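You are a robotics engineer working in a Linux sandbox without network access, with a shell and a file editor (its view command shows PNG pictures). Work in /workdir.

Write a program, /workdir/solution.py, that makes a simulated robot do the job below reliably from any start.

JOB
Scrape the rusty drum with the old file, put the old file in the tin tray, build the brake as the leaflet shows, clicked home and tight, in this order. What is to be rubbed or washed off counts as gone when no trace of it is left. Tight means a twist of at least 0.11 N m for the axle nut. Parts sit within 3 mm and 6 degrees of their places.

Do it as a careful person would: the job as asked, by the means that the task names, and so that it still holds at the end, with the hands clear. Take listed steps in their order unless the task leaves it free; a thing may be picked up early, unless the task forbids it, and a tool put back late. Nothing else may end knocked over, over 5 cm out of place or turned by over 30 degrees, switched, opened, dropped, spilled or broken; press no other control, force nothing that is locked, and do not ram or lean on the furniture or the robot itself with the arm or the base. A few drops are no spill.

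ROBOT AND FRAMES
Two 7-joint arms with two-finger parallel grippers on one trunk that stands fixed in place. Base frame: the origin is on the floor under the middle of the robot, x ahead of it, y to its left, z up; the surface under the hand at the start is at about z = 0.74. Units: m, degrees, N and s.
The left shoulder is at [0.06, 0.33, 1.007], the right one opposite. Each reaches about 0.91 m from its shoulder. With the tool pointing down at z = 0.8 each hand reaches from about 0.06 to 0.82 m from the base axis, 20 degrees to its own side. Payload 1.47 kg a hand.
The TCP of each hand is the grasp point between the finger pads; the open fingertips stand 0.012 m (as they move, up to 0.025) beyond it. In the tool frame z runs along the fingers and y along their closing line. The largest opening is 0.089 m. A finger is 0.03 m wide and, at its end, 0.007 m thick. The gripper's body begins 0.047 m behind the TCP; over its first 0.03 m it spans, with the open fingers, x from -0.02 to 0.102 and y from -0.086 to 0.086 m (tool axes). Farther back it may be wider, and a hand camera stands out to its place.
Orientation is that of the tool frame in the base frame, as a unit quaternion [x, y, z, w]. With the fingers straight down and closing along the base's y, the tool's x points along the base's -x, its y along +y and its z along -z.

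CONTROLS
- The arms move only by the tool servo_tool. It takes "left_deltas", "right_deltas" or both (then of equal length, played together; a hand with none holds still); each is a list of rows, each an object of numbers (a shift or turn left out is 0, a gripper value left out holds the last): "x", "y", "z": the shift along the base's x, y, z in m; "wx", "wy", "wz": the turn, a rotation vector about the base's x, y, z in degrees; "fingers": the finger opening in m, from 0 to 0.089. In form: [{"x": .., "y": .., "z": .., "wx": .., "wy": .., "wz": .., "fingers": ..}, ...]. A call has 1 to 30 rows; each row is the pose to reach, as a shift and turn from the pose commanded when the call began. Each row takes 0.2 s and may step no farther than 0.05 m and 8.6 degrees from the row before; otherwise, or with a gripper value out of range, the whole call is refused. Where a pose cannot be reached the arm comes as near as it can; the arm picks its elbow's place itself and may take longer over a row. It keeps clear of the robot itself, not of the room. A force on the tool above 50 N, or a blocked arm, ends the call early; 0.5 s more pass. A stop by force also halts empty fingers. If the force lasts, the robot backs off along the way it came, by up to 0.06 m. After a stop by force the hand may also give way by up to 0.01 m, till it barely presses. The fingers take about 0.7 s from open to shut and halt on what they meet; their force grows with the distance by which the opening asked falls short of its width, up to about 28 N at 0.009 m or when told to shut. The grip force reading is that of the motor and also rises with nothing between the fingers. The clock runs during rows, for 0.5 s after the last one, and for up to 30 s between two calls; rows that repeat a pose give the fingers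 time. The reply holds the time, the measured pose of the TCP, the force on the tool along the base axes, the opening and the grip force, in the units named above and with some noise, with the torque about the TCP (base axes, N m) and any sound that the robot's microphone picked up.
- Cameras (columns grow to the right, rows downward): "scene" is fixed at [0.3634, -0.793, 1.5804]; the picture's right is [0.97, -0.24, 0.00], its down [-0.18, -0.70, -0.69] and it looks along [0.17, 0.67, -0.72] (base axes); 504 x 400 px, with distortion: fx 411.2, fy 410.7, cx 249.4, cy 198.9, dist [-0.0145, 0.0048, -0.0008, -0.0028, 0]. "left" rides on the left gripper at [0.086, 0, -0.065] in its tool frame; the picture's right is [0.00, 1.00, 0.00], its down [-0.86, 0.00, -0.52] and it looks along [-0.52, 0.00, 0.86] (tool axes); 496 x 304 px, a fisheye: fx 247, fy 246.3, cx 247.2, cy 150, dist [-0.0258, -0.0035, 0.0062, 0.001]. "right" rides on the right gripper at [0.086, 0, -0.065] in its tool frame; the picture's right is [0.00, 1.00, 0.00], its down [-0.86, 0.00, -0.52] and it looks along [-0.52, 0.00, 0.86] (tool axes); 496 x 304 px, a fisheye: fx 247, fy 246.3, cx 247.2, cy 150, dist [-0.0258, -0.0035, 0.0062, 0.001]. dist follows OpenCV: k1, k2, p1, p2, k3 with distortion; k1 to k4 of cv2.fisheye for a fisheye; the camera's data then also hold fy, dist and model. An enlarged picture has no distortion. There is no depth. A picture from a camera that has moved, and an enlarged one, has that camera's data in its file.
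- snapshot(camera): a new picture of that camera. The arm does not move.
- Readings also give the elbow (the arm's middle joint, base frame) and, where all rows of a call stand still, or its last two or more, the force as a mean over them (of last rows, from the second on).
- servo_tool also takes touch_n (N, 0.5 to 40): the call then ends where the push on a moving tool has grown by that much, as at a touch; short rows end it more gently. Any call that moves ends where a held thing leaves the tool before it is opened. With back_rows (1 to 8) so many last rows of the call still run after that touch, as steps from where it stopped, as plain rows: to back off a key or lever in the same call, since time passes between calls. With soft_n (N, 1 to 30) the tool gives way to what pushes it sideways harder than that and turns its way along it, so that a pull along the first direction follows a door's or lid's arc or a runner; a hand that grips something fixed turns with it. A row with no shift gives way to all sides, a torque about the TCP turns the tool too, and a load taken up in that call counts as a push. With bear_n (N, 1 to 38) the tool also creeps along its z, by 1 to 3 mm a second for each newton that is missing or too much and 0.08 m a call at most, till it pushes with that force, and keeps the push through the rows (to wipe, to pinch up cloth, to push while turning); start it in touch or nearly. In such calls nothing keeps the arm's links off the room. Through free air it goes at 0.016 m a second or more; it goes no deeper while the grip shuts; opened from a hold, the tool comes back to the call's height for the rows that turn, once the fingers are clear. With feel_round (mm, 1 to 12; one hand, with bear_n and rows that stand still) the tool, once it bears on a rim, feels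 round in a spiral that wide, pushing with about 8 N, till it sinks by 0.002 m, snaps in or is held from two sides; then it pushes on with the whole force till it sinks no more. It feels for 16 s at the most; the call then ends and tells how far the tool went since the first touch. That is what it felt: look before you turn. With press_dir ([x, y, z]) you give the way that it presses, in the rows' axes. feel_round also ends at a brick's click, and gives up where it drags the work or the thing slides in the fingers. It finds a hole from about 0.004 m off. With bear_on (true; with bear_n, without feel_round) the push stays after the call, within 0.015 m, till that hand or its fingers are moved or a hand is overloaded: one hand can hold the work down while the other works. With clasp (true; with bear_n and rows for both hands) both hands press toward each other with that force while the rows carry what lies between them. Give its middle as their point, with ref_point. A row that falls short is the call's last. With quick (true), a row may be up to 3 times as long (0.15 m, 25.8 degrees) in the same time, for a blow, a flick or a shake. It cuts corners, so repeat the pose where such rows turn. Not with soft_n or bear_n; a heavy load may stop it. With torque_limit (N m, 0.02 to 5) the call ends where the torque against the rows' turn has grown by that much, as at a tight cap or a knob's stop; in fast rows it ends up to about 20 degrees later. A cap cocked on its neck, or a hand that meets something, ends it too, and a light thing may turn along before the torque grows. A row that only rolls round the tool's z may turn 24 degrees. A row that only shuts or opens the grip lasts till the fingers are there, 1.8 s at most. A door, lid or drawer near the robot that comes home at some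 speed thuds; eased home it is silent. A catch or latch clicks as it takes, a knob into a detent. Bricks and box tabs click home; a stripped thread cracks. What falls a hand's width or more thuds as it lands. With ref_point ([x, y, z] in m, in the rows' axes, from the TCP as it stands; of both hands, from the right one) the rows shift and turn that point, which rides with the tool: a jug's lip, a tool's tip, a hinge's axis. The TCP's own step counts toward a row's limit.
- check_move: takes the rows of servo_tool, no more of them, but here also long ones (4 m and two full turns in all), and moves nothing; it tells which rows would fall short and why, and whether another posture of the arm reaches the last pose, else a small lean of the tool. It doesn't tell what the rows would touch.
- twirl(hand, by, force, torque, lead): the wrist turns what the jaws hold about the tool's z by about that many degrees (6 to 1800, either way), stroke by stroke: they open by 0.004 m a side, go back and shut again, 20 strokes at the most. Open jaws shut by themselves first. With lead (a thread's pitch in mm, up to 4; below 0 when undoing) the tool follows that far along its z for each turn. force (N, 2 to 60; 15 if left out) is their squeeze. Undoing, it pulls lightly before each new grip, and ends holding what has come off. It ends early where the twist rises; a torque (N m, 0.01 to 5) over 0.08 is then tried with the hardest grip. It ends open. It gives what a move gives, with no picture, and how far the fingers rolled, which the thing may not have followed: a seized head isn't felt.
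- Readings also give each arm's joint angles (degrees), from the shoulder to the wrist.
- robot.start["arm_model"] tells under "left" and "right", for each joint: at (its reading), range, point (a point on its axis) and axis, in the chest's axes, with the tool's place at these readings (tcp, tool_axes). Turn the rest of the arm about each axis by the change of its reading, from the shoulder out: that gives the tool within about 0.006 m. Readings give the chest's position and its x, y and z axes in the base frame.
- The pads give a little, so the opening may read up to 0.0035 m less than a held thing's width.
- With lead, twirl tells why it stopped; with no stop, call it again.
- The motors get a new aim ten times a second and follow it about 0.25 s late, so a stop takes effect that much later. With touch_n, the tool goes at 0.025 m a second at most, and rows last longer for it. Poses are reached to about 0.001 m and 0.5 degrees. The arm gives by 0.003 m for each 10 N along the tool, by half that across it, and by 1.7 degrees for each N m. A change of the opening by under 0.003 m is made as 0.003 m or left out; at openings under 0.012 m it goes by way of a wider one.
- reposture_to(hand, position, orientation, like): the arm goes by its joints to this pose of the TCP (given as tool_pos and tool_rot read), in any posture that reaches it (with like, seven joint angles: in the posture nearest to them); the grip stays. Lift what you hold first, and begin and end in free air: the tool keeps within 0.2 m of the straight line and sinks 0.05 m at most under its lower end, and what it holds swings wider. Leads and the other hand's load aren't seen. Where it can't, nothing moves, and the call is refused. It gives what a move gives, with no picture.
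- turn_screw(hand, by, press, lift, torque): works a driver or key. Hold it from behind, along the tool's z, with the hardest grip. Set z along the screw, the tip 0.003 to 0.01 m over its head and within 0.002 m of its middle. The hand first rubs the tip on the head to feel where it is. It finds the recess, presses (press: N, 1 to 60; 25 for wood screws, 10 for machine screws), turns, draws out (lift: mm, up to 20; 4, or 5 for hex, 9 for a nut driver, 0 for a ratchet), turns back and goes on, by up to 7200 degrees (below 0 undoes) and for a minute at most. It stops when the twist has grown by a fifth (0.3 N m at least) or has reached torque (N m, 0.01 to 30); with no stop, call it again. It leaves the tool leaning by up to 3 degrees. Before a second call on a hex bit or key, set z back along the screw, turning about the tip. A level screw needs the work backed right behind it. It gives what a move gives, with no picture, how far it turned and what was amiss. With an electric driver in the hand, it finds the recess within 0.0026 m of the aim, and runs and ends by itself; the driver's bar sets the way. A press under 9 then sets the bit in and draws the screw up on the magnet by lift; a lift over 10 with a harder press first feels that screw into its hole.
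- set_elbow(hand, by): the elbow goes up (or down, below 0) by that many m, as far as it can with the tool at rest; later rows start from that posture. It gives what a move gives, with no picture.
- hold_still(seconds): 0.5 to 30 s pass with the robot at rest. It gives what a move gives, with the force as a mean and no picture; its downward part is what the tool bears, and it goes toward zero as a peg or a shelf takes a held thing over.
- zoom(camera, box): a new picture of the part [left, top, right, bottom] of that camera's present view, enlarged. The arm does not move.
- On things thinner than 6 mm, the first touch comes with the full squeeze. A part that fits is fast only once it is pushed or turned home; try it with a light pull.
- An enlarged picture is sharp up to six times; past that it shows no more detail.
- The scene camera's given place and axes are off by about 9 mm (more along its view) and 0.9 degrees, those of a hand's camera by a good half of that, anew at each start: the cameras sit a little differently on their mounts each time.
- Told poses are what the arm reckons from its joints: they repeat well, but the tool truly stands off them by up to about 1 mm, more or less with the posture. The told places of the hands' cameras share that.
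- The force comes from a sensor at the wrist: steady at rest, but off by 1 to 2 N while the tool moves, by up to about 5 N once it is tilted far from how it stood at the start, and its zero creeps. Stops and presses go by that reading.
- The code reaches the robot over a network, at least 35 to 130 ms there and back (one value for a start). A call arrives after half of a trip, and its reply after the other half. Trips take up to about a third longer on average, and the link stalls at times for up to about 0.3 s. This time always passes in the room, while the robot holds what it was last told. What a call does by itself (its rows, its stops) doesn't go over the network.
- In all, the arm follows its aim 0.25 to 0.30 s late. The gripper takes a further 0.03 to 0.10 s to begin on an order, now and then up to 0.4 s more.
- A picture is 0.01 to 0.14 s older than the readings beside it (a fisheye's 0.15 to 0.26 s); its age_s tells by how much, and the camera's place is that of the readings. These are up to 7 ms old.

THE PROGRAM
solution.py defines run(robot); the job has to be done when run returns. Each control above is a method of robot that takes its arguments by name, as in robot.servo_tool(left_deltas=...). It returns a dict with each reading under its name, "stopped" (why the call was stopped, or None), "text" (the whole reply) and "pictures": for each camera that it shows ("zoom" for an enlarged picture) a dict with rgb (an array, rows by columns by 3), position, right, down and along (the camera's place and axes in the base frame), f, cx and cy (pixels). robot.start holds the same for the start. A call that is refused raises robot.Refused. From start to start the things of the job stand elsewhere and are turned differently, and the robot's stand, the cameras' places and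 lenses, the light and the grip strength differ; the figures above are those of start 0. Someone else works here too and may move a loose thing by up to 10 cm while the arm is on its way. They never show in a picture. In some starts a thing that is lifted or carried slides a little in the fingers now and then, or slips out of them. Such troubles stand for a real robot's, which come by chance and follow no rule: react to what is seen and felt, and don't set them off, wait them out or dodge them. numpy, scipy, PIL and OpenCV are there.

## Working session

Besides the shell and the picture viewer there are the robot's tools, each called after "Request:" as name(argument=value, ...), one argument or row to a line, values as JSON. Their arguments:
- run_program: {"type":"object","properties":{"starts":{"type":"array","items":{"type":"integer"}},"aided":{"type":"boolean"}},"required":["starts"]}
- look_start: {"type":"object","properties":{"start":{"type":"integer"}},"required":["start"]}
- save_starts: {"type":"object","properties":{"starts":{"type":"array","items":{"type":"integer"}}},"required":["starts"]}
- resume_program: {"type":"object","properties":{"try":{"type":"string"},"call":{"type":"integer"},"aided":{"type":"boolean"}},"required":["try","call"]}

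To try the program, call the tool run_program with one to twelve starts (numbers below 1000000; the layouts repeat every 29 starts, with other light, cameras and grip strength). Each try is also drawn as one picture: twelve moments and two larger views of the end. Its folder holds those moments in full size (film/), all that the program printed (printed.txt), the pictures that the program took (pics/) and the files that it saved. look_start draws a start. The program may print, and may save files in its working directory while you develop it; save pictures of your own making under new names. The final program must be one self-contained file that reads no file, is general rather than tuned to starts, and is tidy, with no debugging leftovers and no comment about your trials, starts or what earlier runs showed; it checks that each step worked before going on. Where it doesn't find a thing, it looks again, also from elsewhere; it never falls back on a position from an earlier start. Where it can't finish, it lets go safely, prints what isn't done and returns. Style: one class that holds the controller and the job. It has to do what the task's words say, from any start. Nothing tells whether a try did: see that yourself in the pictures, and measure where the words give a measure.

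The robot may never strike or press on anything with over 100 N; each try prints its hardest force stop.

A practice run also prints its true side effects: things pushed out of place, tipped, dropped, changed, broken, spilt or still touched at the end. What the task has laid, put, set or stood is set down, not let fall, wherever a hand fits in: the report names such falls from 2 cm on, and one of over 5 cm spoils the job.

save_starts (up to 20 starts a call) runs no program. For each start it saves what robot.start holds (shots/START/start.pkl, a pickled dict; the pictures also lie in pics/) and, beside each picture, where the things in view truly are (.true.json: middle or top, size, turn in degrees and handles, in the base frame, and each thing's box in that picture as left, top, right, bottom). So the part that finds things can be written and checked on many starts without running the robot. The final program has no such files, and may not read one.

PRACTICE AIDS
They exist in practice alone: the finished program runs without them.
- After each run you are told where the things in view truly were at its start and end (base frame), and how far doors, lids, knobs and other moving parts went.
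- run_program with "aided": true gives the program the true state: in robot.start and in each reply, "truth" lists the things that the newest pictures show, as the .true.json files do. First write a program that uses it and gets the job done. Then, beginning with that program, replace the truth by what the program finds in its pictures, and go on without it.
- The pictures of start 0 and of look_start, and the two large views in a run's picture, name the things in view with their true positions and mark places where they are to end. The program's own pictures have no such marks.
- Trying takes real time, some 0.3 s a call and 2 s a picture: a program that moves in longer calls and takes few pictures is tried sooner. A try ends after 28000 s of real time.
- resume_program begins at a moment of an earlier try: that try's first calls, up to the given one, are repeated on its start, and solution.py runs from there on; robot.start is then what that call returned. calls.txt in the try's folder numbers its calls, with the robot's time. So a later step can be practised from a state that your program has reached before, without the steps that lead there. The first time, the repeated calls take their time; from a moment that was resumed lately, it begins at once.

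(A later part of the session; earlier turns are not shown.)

```bash
cd /workdir; cat src/50_robot.py
```

```text
class Trouble(Exception):
    """A step did not work."""


class Surprise(Trouble):
    """Things are not as they were thought to be."""


class BrakeJob:
    """Controller for both arms, and the job."""

    def __init__(self, robot):
        self.robot, self.state = robot, robot.start
        chest = frame(self.state["chest axes"][2], self.state["chest axes"][0],
                      1000 * np.array(self.state["chest position"]))
        self.arm = {hand: make_arm(robot.start["arm_model"][hand], chest) for hand in ("left", "right")}
        self.lens = {hand: robot.start["pictures"][hand] for hand in self.arm}
        self.mount = dict.fromkeys(self.arm, MOUNT)
        self.load = dict.fromkeys(self.arm)
        self.shapes = make_shapes()
        self.grasps = cache(lambda kind: make_grasps(kind, self.shapes[kind]))
        self.bias = {hand: np.zeros(3) for hand in self.arm}
        self.aim = {hand: self.tool(hand) for hand in self.arm}
        self.things, self.plate, self.board, self.table = [], None, None, 740.0
        self.clicks, self.rusty = 0, [SECTORS[-1], *SECTORS]

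    # ------------------------------------------------------------ readings

    def tool(self, hand):
        pose = shift(1000 * np.array(self.state[hand + "_tool_pos"]) + self.bias[hand])
        pose[:3, :3] = Rotation.from_quat(self.state[hand + "_tool_rot"]).as_matrix()
        return pose

    def width(self, hand):
        return 1000 * self.state[hand + "_grip_width"]

    def force(self, hand):
        return np.array(self.state[hand + "_contact_force"])

    def joints(self, hand):
        return np.array(self.state[hand + "_joint angles"])

    def call(self, control, **arguments):
        """Runs a control that gives readings; tells why it stopped, if it did."""
        self.state = getattr(self.robot, control)(**arguments)
        stopped, sounds = self.state["stopped"], self.state["text"].partition("heard:")[2].partition("\n")[0]
        self.clicks += "snap" in sounds or "click" in sounds
        if stopped and "left the tool" in stopped:
            raise Surprise("a thing slipped out of the fingers")
        return stopped

    def rest(self, seconds=0.5):
        self.call("hold_still", seconds=seconds)

    # ------------------------------------------------------------ moving

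    def follow(self, paths, opening=None, **options):
        """Plays a list of poses for each hand in paths, going on from the poses last aimed at."""
        length = max(map(len, paths.values()))
        for first in range(0, length, 30):
            rows = {}
            for hand, path in paths.items():
                aim, rows[hand + "_deltas"] = self.aim[hand], []
                for pose in path[first:first + 30]:
                    row = dict(zip(("x", "y", "z", "wx", "wy", "wz"),
                                   np.r_[(pose - aim)[:3, 3] / 1000, twist(aim, pose)].tolist()))
                    rows[hand + "_deltas"].append(row if opening is None else dict(row, fingers=opening / 1000))
                    self.aim[hand] = pose
            stopped = self.call("servo_tool", **rows, **options)
            if stopped or "bear_n" in options:
                self.aim.update({hand: self.tool(hand) for hand in paths})
            if stopped:
                return stopped
        return None

    def move(self, hand, goal, step=45, opening=None, **options):
        """Straight move of a free hand, measured from where it truly stands."""
        self.aim[hand] = self.tool(hand)
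        return self.follow({hand: between(self.aim[hand], goal, step) + [goal]}, opening, **options)

    def align(self, hand, goal, step=30):
        """Straight move that is repeated till the hand stands exactly."""
        for _ in range(3):
            if self.move(hand, goal, step, **({"touch_n": 12} if step < 10 else {})):
                raise Surprise("the hand met something on its way")
            if norm((self.tool(hand) - goal)[:3, 3]) < 0.3 and norm(twist(self.tool(hand), goal)) < 0.3:
                return

    def rise(self, hand, height, step=20):
        return self.follow({hand: between(self.aim[hand], lifted(self.aim[hand], height), step)})

    def fingers(self, hand, opening):
        return self.follow({hand: [self.aim[hand]]}, opening)

    def sink(self, hand):
        """The way to aim so as to push straight down: it leans toward the shoulder, since the arm gives away from it."""
        return unit(0.23 * unit((self.arm[hand]["shoulder"] - self.tool(hand)[:3, 3]) * [1, 1, 0]) - Z)

    def press(self, hand, force, seconds=1.6, **options):
        """Pushes down with this force."""
        return self.follow({hand: [self.aim[hand]] * round(seconds / 0.2)}, bear_n=force,
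                           press_dir=self.sink(hand).tolist(), **options)

    def unload(self, hand, free):
        """Gives way till the hand feels what it felt in free air."""
        for _ in range(3):
            if norm(push := self.force(hand) - free) < 2:
                return
            self.follow({hand: [shift(push * [0.12, 0.12, 0] - 0.33 * push[2] * self.sink(hand)) @ self.aim[hand]] * 3})

    def ground(self, points):
        """Height of the table, or of the parts board, under each point."""
        height = np.full(points.shape[:-1], self.table)
        if self.board is not None:
            height[(np.abs(apply(inv(self.board), points)[..., :2]) < BOARD[:2] / 2).all(-1)] += BOARD[2]
        return height

    def obstacles(self, *but):
        """Surface points of all that is known to stand about."""
        for hand, thing in self.load.items():
            if thing is not None:
                thing["pose"] = self.tool(hand) @ thing["held"]
        return np.vstack([apply(thing["pose"], self.shapes[thing["kind"]]["skin"]) for thing in self.things
                          if not any(thing is other for other in but)])

    def surroundings(self, hand):
        """All that this hand and its load have to keep clear of."""
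        other = OTHER[hand]
        return np.vstack([self.obstacles(self.load[hand]), apply(self.tool(other), hand_frame(round(self.width(other))))])

    def room(self, tool, boxes, points, limit=16, grace=0):
        """Free distance round boxes that ride with the tool."""
        corners = apply(tool, corners_of(boxes))
        points = points[points[:, 2] > corners[:, 2].min() - limit]
        return min((corners[:, 2] - self.ground(corners)).min() + grace,
                   box_distance(boxes, apply(inv(tool), points), limit))

    def above(self, tool, boxes):
        """Height of the boxes' lowest corner over the table."""
        return apply(tool, corners_of(boxes))[:, 2].min() - self.table

    def bulk(self, hand):
        """The hand and its load as boxes."""
        boxes, thing = hand_boxes(round(self.width(hand))), self.load[hand]
        if thing is None:
            return boxes
        skin = apply(thing["held"], self.shapes[thing["kind"]]["skin"])
        slices = np.array_split(skin[np.argsort(skin[:, np.ptp(skin, axis=0).argmax()])], 6)
        return np.concatenate([boxes, [[piece.min(0), piece.max(0)] for piece in slices]])

    def easiest(self, hand, paths, costs, boxes, points, margin=1.2):
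        """Those of the paths (rows of tool poses) that are free and in reach, as (cost, index), the easiest first."""
        arm, paths = self.arm[hand], np.array(paths)
        costs = costs + strain(arm, paths).max(1)
        costs[(np.abs(np.diff(wrist_turn(arm, paths))) > 150).any(1)] = np.inf
        for i in np.argsort(costs)[:np.isfinite(costs).sum()]:
            if all(self.room(tool, boxes, points, margin + 1) > margin for tool in paths[i]) \
                    and all(posture(arm, tool) is not None for tool in paths[i]):
                yield costs[i], i

    def choose(self, what, *arguments):
        """Index of the easiest path."""
        for _, index in self.easiest(*arguments):
            return index
        raise Trouble("there is no way to " + what)

    def raised(self, hand, pose, level):
        """A pose at least this high, near the given one, with its joint angles."""
        inward = unit((self.arm[hand]["shoulder"] - pose[:3, 3]) * [1, 1, 0])
        for pull in (0, 25, 50, 90, -50, -100) if pose[2, 3] < level else (0,):
            above = shift(pull * inward) @ lifted(pose, max(level - pose[2, 3], 0))
            if (joints := posture(self.arm[hand], above, 6)) is not None:
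                return above, joints
        return None, None

    def travel(self, hand, goal, detour=True):
        """Takes the hand to the goal: straight up, by its joints through free air, and straight down."""
        arm, start, boxes, points = self.arm[hand], self.tool(hand), self.bulk(hand), self.surroundings(hand)
        tight = min(12, self.room(start, boxes, points) - 1, self.room(goal, boxes, points) - 1)

        def free(poses, margin=tight, headroom=0):
            return all(self.room(pose, boxes, points, MARGIN + 1) > margin and self.above(pose, boxes) > headroom
                       for pose in poses)

        if norm(twist(start, goal)) < 12 and norm((goal - start)[:2, 3]) < 15 and free(between(start, goal, 8, 3)):
            return self.align(hand, goal, 45)
        for level in self.table + np.array([0, 100, 140, 180, 215, 250, 290, 340]):
            up, begin = (start, self.joints(hand)) if start[2, 3] >= level else self.raised(hand, start, level)
            down, end = self.raised(hand, goal, level)
            if up is None or down is None or not free(between(start, up, 8) + between(down, goal, 8)):
                continue
            steps = np.linspace(begin, end, 3 + int(np.abs(end - begin) @ [4, 4, 2, 3, 2, 2, 1] / 6))
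            if not free((forward(arm, joints)[0] for joints in steps), MARGIN, HEADROOM - 5):
                continue
            if up is not start and self.move(hand, up):
                raise Surprise("the hand was stopped as it rose")
            try:
                stopped = self.call("reposture_to", hand=hand, position=((down[:3, 3] - self.bias[hand]) / 1000).tolist(),
                                    orientation=Rotation.from_matrix(down[:3, :3]).as_quat().tolist(),
                                    like=end.tolist())
            except self.robot.Refused:
                start = self.tool(hand)
                continue
            self.aim[hand] = self.tool(hand)
            if stopped or (level > goal[2, 3] and self.move(hand, goal, 30)):
                raise Surprise("the hand was stopped on its way")
            return None
        if not detour:
            raise Trouble("there is no free way for the " + hand + " hand")
        self.park(hand)
        return self.travel(hand, goal, False)

    def park(self, hand):
        side = np.sign(self.arm[hand]["shoulder"][1])
        home = placed(downward(20 * side), self.arm[hand]["shoulder"] + (280, 150 * side, 60))
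        if norm((self.tool(hand) - home)[:3, 3]) > 20:
            self.travel(hand, home, False)

    # ------------------------------------------------------------ looking

    def picture(self, hand, centre, radius):
        """An enlarged view, from where the hand stands, of the ball with this centre and radius."""
        self.rest()
        lens, tool = self.lens[hand], self.tool(hand)
        ray = apply(inv(tool @ self.mount[hand]), centre)
        middle = np.radians(angle(ray, Z)) * lens["f"] * unit(ray[:2]) + (lens["cx"], lens["cy"])
        half = np.clip(lens["f"] * np.arctan(radius / norm(ray)), 30, 140)
        middle = np.clip(middle, half, np.array(lens["rgb"].shape[1::-1]) - half)
        shot = self.robot.zoom(camera=hand, box=np.r_[middle - half, middle + half].tolist())["pictures"]["zoom"]
        return dict(rgb=shot["rgb"], pose=tool @ self.mount[hand], f=shot["f"], c=np.array([shot["cx"], shot["cy"]]),
                    tool=tool, fingers=hand_boxes(round(self.width(hand)))[:8], hand=hand)

    def viewpoints(self, hand, centre, distance, radius, count, apart):
        """Hand poses from which the camera sees a place from sides that lie so many degrees apart."""
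        arm, points, boxes = self.arm[hand], self.surroundings(hand), self.bulk(hand)
        spot = MOUNT[:3, 3] + distance * turn(-np.clip(55 * radius / distance, 17, 30) * Y)[:3, 2]
        outward = heading(centre - arm["shoulder"])
        tools = np.array([placed(downward(outward + yaw, pitch, roll), centre) @ shift(-spot) for yaw, pitch, roll
                          in grid(np.arange(-135, 136, 45), (-12, 2, 17, 32, 47, 60), (-22, 0, 22))])
        eyes = unit(tools[:, :3] @ MOUNT[:, 3] - centre)
        cost = 0.5 * strain(arm, tools) + (angle(eyes, Z) / (0.8 * apart)) ** 2
        aside = points[(points[:, 2] > centre[2] + 25) & (norm(points - centre) < distance)] - centre
        cost += [30 * (radius < 90 and (norm(np.cross(aside, eye)) < 14).any()) for eye in eyes]
        chosen, last = [], self.tool(hand)
        while len(chosen) < count:
            order = cost + np.array([norm(twist(last, tool)) for tool in tools]) / 250
            for i in np.argsort(order)[:np.isfinite(order).sum()]:
                if self.above(tools[i], boxes) > HEADROOM and self.room(tools[i], boxes, points, MARGIN + 4) > MARGIN + 3 \
                        and posture(arm, tools[i]) is not None:
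                    break
                cost[i] = np.inf
            else:
                break
            chosen.append(last := tools[i])
            cost += 12 * np.maximum(1 - angle(eyes, eyes[i]) / apart, 0) ** 2
        return chosen

    def views(self, centre, radius, count=2, apart=48, hand=None):
        """Views of the ball with this centre and radius, by the given hand or else by the nearer one."""
        hand = hand or min(self.arm, key=lambda side: norm(self.arm[side]["shoulder"] - centre) + 60 * (side == "right"))
        self.park(OTHER[hand])
        if radius > 90 and self.load[hand] is None and self.width(hand) < WIDE - 3:
            self.fingers(hand, WIDE)
        found, distance = [], np.interp(radius, (70, 115, 250), (165, 250, 440))
        for tool in self.viewpoints(hand, centre, distance if self.load[hand] is None else max(distance, 340), radius, count, apart):
            self.travel(hand, tool)
            found.append(self.picture(hand, centre, radius))
        return found

    def screened(self, views, thing):
        """The views, each knowing which other things may hide this one."""
        centre, radius = self.ball(thing)
        loads = {hand: load for hand, load in self.load.items() if load is not None and load is not thing}
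        screens = [(self.shapes[other["kind"]], other["pose"]) for other in self.things
                   if other["kind"] != "board" and not any(other is one for one in (thing, *self.load.values()))
                   and norm(self.ball(other)[0] - centre) < self.ball(other)[1] + radius + 30]
        return [dict(view, screens=screens + [(self.shapes[load["kind"]], view["tool"] @ load["held"])
                                              for hand, load in loads.items() if hand == view["hand"]]) for view in views]

    def ball(self, thing):
        """Centre and radius of a ball round the thing."""
        shape = self.shapes[thing["kind"]]
        return apply(thing["pose"], shape["middle"]), shape["size"]

    def glance(self, hand, thing, limits, axes=np.eye(4), span=3, swing=0):
        """One look at a thing from where the hand stands: its pose and support, which is None if too little shows.

        It is sought within the span, and within the swing about the y axis of the axes;
        limits tell how far off it is likely to be along and about these axes.
        """
        shape, pose, (centre, radius) = self.shapes[thing["kind"]], thing["pose"], self.ball(thing)
        (view,) = self.screened([self.picture(hand, centre, min(radius, 100) + 9 + span)], thing)
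        shown = showing(shape, pose, view)
        if len(shown) < 20:
            return pose, None
        shifts = grid(*(spaced(-span, span, 1) if limit > 0.45 else [0] for limit in limits[:3])) @ axes[:3, :3].T
        poses = [turn(a * axes[:3, 1], axes[:3, 3]) @ pose for a in np.unique(spaced(-swing, swing, 100 / radius))]
        start = search(shape, poses, shifts, [view], 1, 1, shown)[0]
        axes = placed(axes, centre)
        step = settle(lambda s: [(view, carried(nudged(axes, s) @ inv(axes) @ pose, shown))],
                      np.r_[apply(inv(axes) @ start, shape["middle"]), twist(pose, start) @ axes[:3, :3]], limits,
                      (2, 1.3, 0.9, 0.6, 0.35, 0.2))
        pose = nudged(axes, step) @ inv(axes) @ pose
        return pose, support(view, carried(pose, shown)).mean()
```

```bash
cd /workdir; cat src/55_survey.py src/58_grasping.py src/60_handling.py
```

```text
    # ------------------------------------------------------------ finding things

    def all(self, kind):
        return [thing for thing in self.things if thing["kind"] == kind]

    def forget(self, thing):
        self.things = [other for other in self.things if other is not thing]

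    def missing(self):
        return [kind for kind, (count, _) in STOCK.items() for _ in range(count - len(self.all(kind)))]

    def on_bench(self, x, y, height=0):
        """Pose at this place on the table, in the axes of the plate."""
        return self.plate @ shift(x, y, height - 60)

    def find_plate(self):
        """Finds the backing plate, and by it how the cameras truly sit and how the two arms agree."""
        shape, starts = self.shapes["plate"], [pinhole(self.lens[hand], self.tool(hand)) for hand in self.arm]
        places = grid(spaced(-200, 200, 4), spaced(-250, 250, 4), (-20, 0, 20))
        self.plate = search(shape, [shift(600, 0, self.table + 60)], places, starts, 6, 1)[0]
        self.things = [dict(kind="plate", pose=self.plate, fixed=True)]
        sheet = locate(self.shapes["leaflet"], self.on_bench(270, -30), starts, (100, 190), 18)[0]
        self.things.append(dict(kind="leaflet", pose=sheet))
        seen = {}
        for hand in self.arm:
            for count in (4, 6):
                views = self.views(self.plate[:3, 3] + 20 * Z, 115, count, hand=hand)
                self.mount[hand], seen[hand], borne = hand_eye(shape, self.plate, views, MOUNT)
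                if borne > 0.7:
                    break
            else:
                raise Trouble("the backing plate was not found")
        self.bias["right"] = (seen["left"] - seen["right"])[:3, 3]
        self.aim["right"] = self.tool("right")
        self.plate = frame(Z, seen["left"][:3, 0] + seen["right"][:3, 0], seen["left"][:3, 3])
        self.table = sheet[2, 3] = self.plate[2, 3] - 60
        self.things[0]["pose"] = self.plate
        self.things.append(dict(kind="block", pose=self.on_bench(-196, -59), fixed=True))

    def find_big(self, views):
        """Finds the board, the leaflet, the drum and the tray, near their last places if they have any."""
        spot = self.on_bench(50, -320)
        for kind, poses, spans, swing in (("board", [self.on_bench(-20, 385)], (12, 12), 2),
                                          ("leaflet", [self.on_bench(270, -30)], (100, 190), 18),
                                          ("drum", [spot @ OPEN_UP, spot], (190, 210), 0),
                                          ("tray", [self.on_bench(-160, -320) @ turn(90 * Z)], (130, 170), 45)):
            known = self.all(kind)
            if any(thing.get("fixed") for thing in known):
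                continue
            for places, span, spin in ([thing["pose"] for thing in known], (16, 16), min(swing, 3)), (poses, spans, swing):
                pose, borne = max((locate(self.shapes[kind], pose, self.facing(views, dict(kind=kind, pose=pose), 0.3)[:6],
                                          span, spin) for pose in places), key=lambda found: found[1], default=(None, 0))
                if borne > 0.55 or kind == "board" and places:
                    self.things = [thing for thing in self.things if thing["kind"] != kind]
                    self.things.append(dict(kind=kind, pose=pose, fixed=kind == "board"))
                    break
        self.board = self.all("board")[0]["pose"]

    def facing(self, views, thing, share):
        """Those views that show at least this share of a thing, nearest first."""
        skin = self.shapes[thing["kind"]]["skin"]
        points = apply(thing["pose"], skin[::len(skin) // 60 + 1])
        return sorted((view for view in views if in_sight(view, points).mean() > share),
                      key=lambda view: norm(view["pose"][:3, 3] - points.mean(0)))

    def examine(self, thing, span=8):
        """Looks closely at a thing that is thought to lie at about its pose; tells whether it is there."""
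        centre, radius = self.ball(thing)
        views = self.screened(self.views(centre, max(42, radius + 14)), thing)
        if len(views) < 2:
            return False
        pose, borne = recognise(thing["kind"], self.shapes[thing["kind"]], centre, views, span, thing["pose"])
        if borne > 0.62:
            thing["pose"] = pose
        return borne > 0.62

    def examine_big(self, kind, radius, swing):
        """Makes sure of where the drum or the tray stands."""
        (thing,) = self.all(kind)
        views = self.screened(self.views(self.ball(thing)[0], radius, 2, 30, "right"), thing)
        pose, borne = locate(self.shapes[kind], thing["pose"], views, (30, 30), swing) if views else (None, 0)
        if borne < 0.55:
            raise Surprise("the " + kind + " is not where it was")
        if kind == "drum":
            turned = [pose @ turn(yaw * Z) for yaw in np.arange(-45, 45, 1.5)]
            pose = fit(self.shapes[kind], search(self.shapes["studs"], turned, np.zeros((1, 3)), views, 1.5, 1)[0],
                       views, STANDING)[0]
        thing["pose"] = pose
        return thing

    def find_parts(self, views, skipped):
        """Guesses from colours where the missing things lie, and makes sure of each from close by."""
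        axes = [np.arange(low, high, CELL) for low, high in BENCH.T]
        spots, size = apply(self.plate, grid(*axes, [0])), tuple(map(len, axes))
        on_plate, points = norm((spots - self.plate[:3, 3])[:, :2]) < 97, self.obstacles(*self.all("board"), *self.all("block"))
        spots[:, 2] = np.where(on_plate, self.plate[2, 3], self.ground(spots)) + 5
        fields = {}
        for where, level in ((~on_plate, 0), (on_plate, self.plate[2, 3] + 2)):
            for look, values in colour_map(spots[where], views, points[points[:, 2] > level]).items():
                fields.setdefault(look, np.zeros(size, np.float32)).ravel()[where] = values

        def cells(thing):
            return (apply(inv(self.plate) @ thing["pose"], self.shapes[thing["kind"]]["skin"])[:, :2] - BENCH[0])[:, ::-1] / CELL

        free = np.ones(size, np.float32)
        for thing in skipped:
            cv2.fillConvexPoly(free, cv2.convexHull(cells(thing).astype(np.int32)), 0)
        for kind in self.missing():
            shape, untried = self.shapes[kind], free.copy()
            for _ in range(4):
                score, cell, pose = best_footprint(kind, shape, fields[STOCK[kind][1]] * untried)
                if score < 0.25:
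                    break
                thing = dict(kind=kind, pose=placed(pose, spots[cell]) @ shift(-shape["middle"]))
                thing["pose"] = lifted(thing["pose"], spots[cell, 2] - 5 - self.span(thing)[0])
                untried *= 1 - stamp(cells(thing), size, 2)
                if self.examine(thing) and all(norm(self.ball(thing)[0] - self.ball(other)[0]) > 8 for other in self.things):
                    self.things.append(thing)
                    free *= 1 - stamp(cells(thing), size, 2)
                    break

    def survey(self):
        """Looks over the bench, forgets what is no longer in its place and finds what is missing."""
        for aside in ((0, 0), (-40, -90), (40, 90)):
            views = [view for tile in TILES for view in self.views(self.on_bench(*np.add(tile, aside))[:3, 3], 250, 2, 30)]
            self.find_big(views)
            for thing in [thing for thing in self.things if thing["kind"] in STOCK and not thing.get("fixed")
                          and not any(thing is load for load in self.load.values())]:
                near = self.facing(self.screened(views, thing), thing, 0.7)[:3]
                pose, shares = fit(self.shapes[thing["kind"]], thing["pose"], near, (0.5, 0.5, 0.5, 1, 1, 1))
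                if near and shares.mean() < 0.55:
                    self.forget(thing)
            self.find_parts(views, self.all("leaflet") + self.all("tray") * (not any(aside)))
            if not self.missing() and self.all("drum") and self.all("tray"):
                return
        raise Trouble("not found: " + ", ".join(self.missing() + [kind for kind in ("drum", "tray") if not self.all(kind)]))

    # ------------------------------------------------------------ choosing grasps

    def options(self, hand, kind, pose, points, spare):
        """For a part at this pose: each grasp's least cost, and a function that works a grasp out."""
        arm, grasps = self.arm[hand], self.grasps(kind)
        tools = (pose @ grasps["spins"])[None] @ grasps["tool"][:, None]
        points = points[norm(points - pose[:3, 3]) < 330]
        boxes = hand_boxes(opened(grasps["width"], spare))
        corners = corners_of(boxes).T
        tips = (tools[..., :3, :3] @ corners[:, :8] + tools[..., :3, 3:]).swapaxes(-1, -2)
        fair = ((tips[..., 2] - self.ground(tips)).min(-1) > 1) & (angle(tools[..., :3, 2], -Z) < 66)
        fair &= (tools[..., 2, :3] @ corners).min(-1) + tools[..., 2, 3] > self.table + 1
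        costs = np.where(fair, strain(arm, tools), np.inf)

        @cache
        def work_out(index):
            best = np.inf, None
            for spin in np.argsort(costs[index]):
                tool, cost = tools[index, spin], costs[index, spin]
                if cost >= best[0]:
                    break
                room = self.room(tool, boxes, points, 4, 3)
                cost += 0.12 * max(4 - room, 0) ** 2
                if room > 0.8 and cost < best[0] and np.isfinite(strain(arm, lifted(tool, 25))) \
                        and all(self.room(lifted(tool, h), boxes, points, 1) > 0.8 for h in (0, 8, 20, 40)) \
                        and posture(arm, tool) is not None:
                    best = cost, tool
            return best

        return costs.min(1), work_out

    def cheapest(self, kind, *ends, patience=600):
        """The grasp that suits all these options best: cost, grip and a tool pose for each."""
        own = self.grasps(kind)["cost"]
        least, best = own + sum(bound for bound, _ in ends), (np.inf, None, None)
        for index in np.argsort(least)[:patience]:
            if least[index] >= best[0] - 0.05:
                break
            cost, tools = own[index], []
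            for _, work_out in ends:
                if cost < best[0]:
                    more, tool = work_out(index)
                    cost, tools = cost + more, tools + [tool]
            if cost < best[0]:
                best = cost, self.grasps(kind)["tool"][index], tools
        return best

    # ------------------------------------------------------------ handling parts
    # A grip is the tool's pose in a thing's axes; a load's "held" is its pose in the tool's axes.

    def span(self, thing):
        """Lowest and highest level of a thing."""
        heights = apply(thing["pose"], self.shapes[thing["kind"]]["skin"])[:, 2]
        return heights.min(), heights.max()

    def holds(self, hand):
        return self.load[hand] is not None and -5.5 < self.width(hand) - self.grasps(self.load[hand]["kind"])["width"] < 2.5

    def check_hold(self, hand):
        if not self.holds(hand):
            raise Surprise("the " + self.load[hand]["kind"] + " is not held")

    def reach(self, hand, tool):
        """Goes the last bit to a grasp, minding touches, and backs off if the fingers meet something early."""
        start = self.tool(hand)
        self.move(hand, tool, touch_n=4)
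        if norm((self.tool(hand) - tool)[:3, 3]) > 3.5:
            self.move(hand, start)
            raise Surprise("the fingers met something")

    def close_on(self, hand, thing, grip, tool):
        """Shuts the fingers on a thing that was planned to be taken with this grip and tool pose."""
        self.fingers(hand, 0)
        thing["held"] = shift(apply(inv(self.tool(hand)), tool[:3, 3]) * [1, 0, 1]) @ inv(grip)
        self.load[hand] = thing

    def let_go(self, hand, spare=5):
        thing, self.load[hand] = self.load[hand], None
        thing["pose"] = self.tool(hand) @ thing["held"]
        self.fingers(hand, opened(self.grasps(thing["kind"])["width"], spare))

    def pick(self, hand, thing, grip, tool):
        """Takes a thing with this grip; a last look from just above corrects the tool pose."""
        width = self.grasps(thing["kind"])["width"]
        height = max(18, self.span(thing)[1] + 8 - apply(tool, corners_of(hand_boxes(width)[:1]))[:, 2].min())
        self.park(OTHER[hand])
        self.fingers(hand, opened(width))
        self.travel(hand, lifted(tool, height))
        pose, borne = self.glance(hand, thing, (2, 2, 0.3, 0.01, 0.01, 2))
        if borne is not None and borne < 0.5:
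            self.forget(thing)
            raise Surprise("the " + thing["kind"] + " is not where it was")
        tool, thing["pose"] = placed(tool, apply(pose @ inv(thing["pose"]), tool[:3, 3])), pose
        self.align(hand, lifted(tool, height))
        self.reach(hand, tool)
        self.close_on(hand, thing, grip, tool)
        self.rise(hand, 30)
        self.check_hold(hand)

    def check_load(self, hand):
        """Looks how the load truly sits between the fingers; it may have slid or swung."""
        thing = self.load[hand]
        for span, swing, limits in (3, 0, (1.5, 0.4, 1, 0.5, 4, 0.5)), (12, 20, (8, 0.4, 8, 0.5, 15, 0.5)):
            self.check_hold(hand)
            thing["pose"] = self.tool(hand) @ thing["held"]
            pose, borne = self.glance(hand, thing, limits, self.tool(hand), span, swing)
            if borne is None:
                return
            if borne > 0.5:
                thing["held"] = inv(self.tool(hand)) @ pose
                return

    def set_down(self, hand, release, rest):
        """Lets the load go at this pose, or where it first touches, and looks how it came to rest."""
        thing = self.load[hand]
        self.travel(hand, lifted(release @ inv(thing["held"]), 25))
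        self.check_load(hand)
        self.move(hand, lifted(release @ inv(thing["held"]), 8))
        self.move(hand, lifted(release @ inv(thing["held"]), -4), touch_n=2)
        self.let_go(hand, 9)
        self.rise(hand, 45)
        thing.update(pose=rest, doubtful=False)
        if not self.examine(thing, 12):
            self.forget(thing)
            raise Surprise("the " + thing["kind"] + " did not stay where it was put")

    def stages(self, thing, hand):
        """Ways to set a part down for a new grip: cost, pose at which it is let go, pose in which it comes to rest."""
        tilt, kind = angle(thing["pose"][:3, 2], Z), thing["kind"]
        ways = [(0, 0, 0)]
        if kind == "spring":
            ways = [(12, max(tilt, 90), max(tilt, 90))]
        elif tilt > 45 and kind not in LONG:
            ways = [(0, 0, 0), (0.6, 20, 0), (0.6, -20, 0), (7, 90, 90), (7.5, 105, 90), (12, tilt, tilt)]
            ways += [(1.5, 40, 0), (1.5, -40, 0)] * (kind in ("bearing", "retainer", "nut"))
        spots = self.plate[:3, 3] + grid(np.arange(-230, 151, 10), np.arange(-60, 481, 10), [0])
        spots[:, 2] = self.ground(spots)
        spots = spots[norm((spots - self.plate[:3, 3])[:, :2]) > 150]
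        shoulder, others = self.arm[hand]["shoulder"], KDTree(self.obstacles(thing)[::2, :2])
        awkward = ((norm((spots - shoulder)[:, :2]) - 510) / 90) ** 2
        inward = heading(shoulder - spots.mean(0))
        for cost, release, rest in ways:
            for yaw in range(0, 360, 45) if kind in LONG else (0, 60, -60):
                poses = [turn((inward + yaw) * Z) @ turn(a * Y) for a in (release, rest)]
                skins = [apply(pose, self.shapes[kind]["skin"]) for pose in poses]
                bases = [np.r_[skin[:, :2].mean(0), skin[:, 2].min()] for skin in skins]
                footprint = np.unique(np.round((skins[1] - bases[1])[:, :2] / 8), axis=0) * 8
                free = others.query(spots[:, None, :2] + footprint, distance_upper_bound=60)[0].min(1).clip(1, 60)
                rating = np.where(free > 11, awkward + 60 / free, np.inf)
                if np.isfinite(rating.min()):
                    yield (cost + 0.3 * rating.min(),
                           *(shift(spots[rating.argmin()] - base) @ pose for base, pose in zip(bases, poses)))

    def put_aside(self, hand):
        """Sets the load down on a free spot."""
        thing = self.load[hand]
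        grasps, points = self.grasps(thing["kind"]), self.obstacles(thing)
        ways = [(cost, release @ spin, rest) for cost, release, rest in self.stages(thing, hand) for spin in grasps["spins"]]
        paths = [[lifted(release @ inv(thing["held"]), height) for height in (3, 30)] for _, release, _ in ways]
        best = self.choose("set the " + thing["kind"] + " down", hand, paths, np.array([way[0] for way in ways]),
                           hand_boxes(opened(grasps["width"])), points)
        self.set_down(hand, *ways[best][1:])

    def meeting(self, grips):
        """Where in the air a part is best passed between hands that hold it with these grips."""
        left, right = grips["left"][:3, 2], grips["right"][:3, 2]
        across = unit(right - left) if norm(right - left) > 0.1 else grips["left"][:3, 0]
        own = inv(frame(across, left + right + 0.01 * grips["left"][:3, 0]))
        poses = np.array([shift(x, y, self.table + 230) @ turn(yaw * Z) @ turn(tilt * Y) @ frame(Y, -Z) @ own
                          for x, y, yaw, tilt in grid(self.plate[0, 3] + [-170, -130], (-60, 0, 60), (-40, -20, 0, 20, 40),
                                                      np.arange(-180, 180, 20))])
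        cost = sum(strain(self.arm[hand], poses @ grip) for hand, grip in grips.items())
        for i in np.argsort(cost)[:12]:
            if np.isfinite(cost[i]) and all(posture(self.arm[hand], drawn_back(poses[i] @ grip, back)) is not None
                                            for hand, grip in grips.items() for back in (0, 130)):
                return cost[i], poses[i]
        return np.inf, None

    def ranked(self, kind, end, count=60):
        """The best grasps under these options, as (cost, grip, tool pose)."""
        grasps, (bound, work_out), found = self.grasps(kind), end, []
        for index in np.argsort(grasps["cost"] + bound)[:min(6 * count, np.isfinite(bound).sum())]:
            cost, tool = work_out(index)
            if tool is not None:
                found.append((cost + grasps["cost"][index], grasps["tool"][index], tool))
        return sorted(found, key=lambda option: option[0])[:count]

    def passing(self, kind, giver, gives, takes):
        """The cheapest pair of ranked grasps that lets the giver pass a part to the other hand, and where."""
        wide, best = opened(self.grasps(kind)["width"]), (np.inf, None, None, None)
        for give, take in sorted(((g, t) for g in gives for t in takes), key=lambda pair: pair[0][0] + pair[1][0]):
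            cost = give[0] + take[0]
            if cost + 2.5 > best[0]:
                break
            if all(hands_apart(drawn_back(give[1], one), wide, drawn_back(take[1], other), wide) > 4
                   for one, other in ((0, 0), (0, 20), (20, 0), (0, 50), (50, 0))):
                more, pose = self.meeting({giver: give[1], OTHER[giver]: take[1]})
                if cost + more < best[0]:
                    best = cost + more, give, take, pose
        return best

    def hand_over(self, giver, grip, pose):
        """Passes the giver's load, held at this pose, to the other hand, which takes it with this grip."""
        taker, thing, tool = OTHER[giver], self.load[giver], pose @ grip
        wide = opened(self.grasps(thing["kind"])["width"])
        self.travel(giver, pose @ inv(thing["held"]))
        self.check_load(giver)
        self.align(giver, pose @ inv(thing["held"]))
        self.fingers(taker, wide)
        self.travel(taker, drawn_back(tool, 130))
        self.check_hold(giver)
        self.align(taker, drawn_back(tool, 40))
        self.reach(taker, tool)
        self.load[giver] = None
        self.close_on(taker, thing, grip, tool)
        self.fingers(giver, wide)
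        self.follow({giver: between(self.aim[giver], drawn_back(self.aim[giver], 110), 20)})
        self.park(giver)
        self.check_hold(taker)

    def plans(self, thing, goal):
        """Ways to get a part to its goal: cost, the first hand, its grip and tool pose, and what comes then."""
        kind, points, best = thing["kind"], self.obstacles(thing), np.inf
        takes = {hand: self.options(hand, kind, thing["pose"], points, 9) for hand in self.arm}
        puts = {hand: self.options(hand, kind, goal, points, 5) for hand in self.arm}
        hands = [hand for hand in self.arm if np.isfinite(takes[hand][0]).any()]
        for hand in hands if not thing.get("doubtful") else ():
            cost, grip, tools = self.cheapest(kind, takes[hand], puts[hand])
            if grip is not None:
                best = min(best, cost)
                yield cost, hand, grip, tools[0], dict(place=tools[1] @ inv(grip))
        for extra, release, rest, hand in sorted(((*stage, hand) for hand in hands for stage in self.stages(thing, hand)),
                                                 key=lambda stage: stage[0]):
            if extra + 3.5 > best:
                break
            cost, grip, tools = self.cheapest(kind, takes[hand], self.options(hand, kind, release, points, 5))
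            if grip is not None and 0.3 * cost + extra + 3 < best:
                after = min(self.cheapest(kind, self.options(then, kind, rest, points, 9), puts[then])[0] for then in self.arm)
                best = min(best, cost := 0.3 * cost + extra + 1.5 + min(after, 25))
                yield cost, hand, grip, tools[0], dict(release=tools[1] @ inv(grip), rest=rest)
        for hand in hands if best > 9 else ():
            cost, give, take, pose = self.passing(kind, hand, self.ranked(kind, takes[hand]), self.ranked(kind, puts[OTHER[hand]]))
            if pose is not None:
                yield cost + 2, hand, *give[1:], dict(meeting=pose, grip=take[1], place=take[2] @ inv(take[1]))

    def fetch(self, kind, goal):
        """Gets a loose part into a hand with a grip that suits the goal; gives the hand and the part's pose there."""
        for _ in range(5):
            loose = [thing for thing in self.all(kind) if not thing.get("fixed")]
            astray = [thing for thing in loose if norm((self.ball(thing)[0] - goal[:3, 3])[:2]) < 170
                      and self.span(thing)[1] > self.plate[2, 3]]
            plans = [(thing, *plan) for thing in astray or loose for plan in self.plans(thing, goal)]
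            if not plans:
                raise Trouble("there is no way to take the " + kind)
            thing, _, hand, grip, tool, then = min(plans, key=lambda plan: plan[1])
            self.pick(hand, thing, grip, tool)
            if "release" in then:
                self.set_down(hand, **then)
                continue
            if "meeting" in then:
                self.hand_over(hand, then["grip"], then["meeting"])
                hand = OTHER[hand]
            return hand, then["place"]
        raise Trouble("the " + kind + " could not be turned the right way")
```

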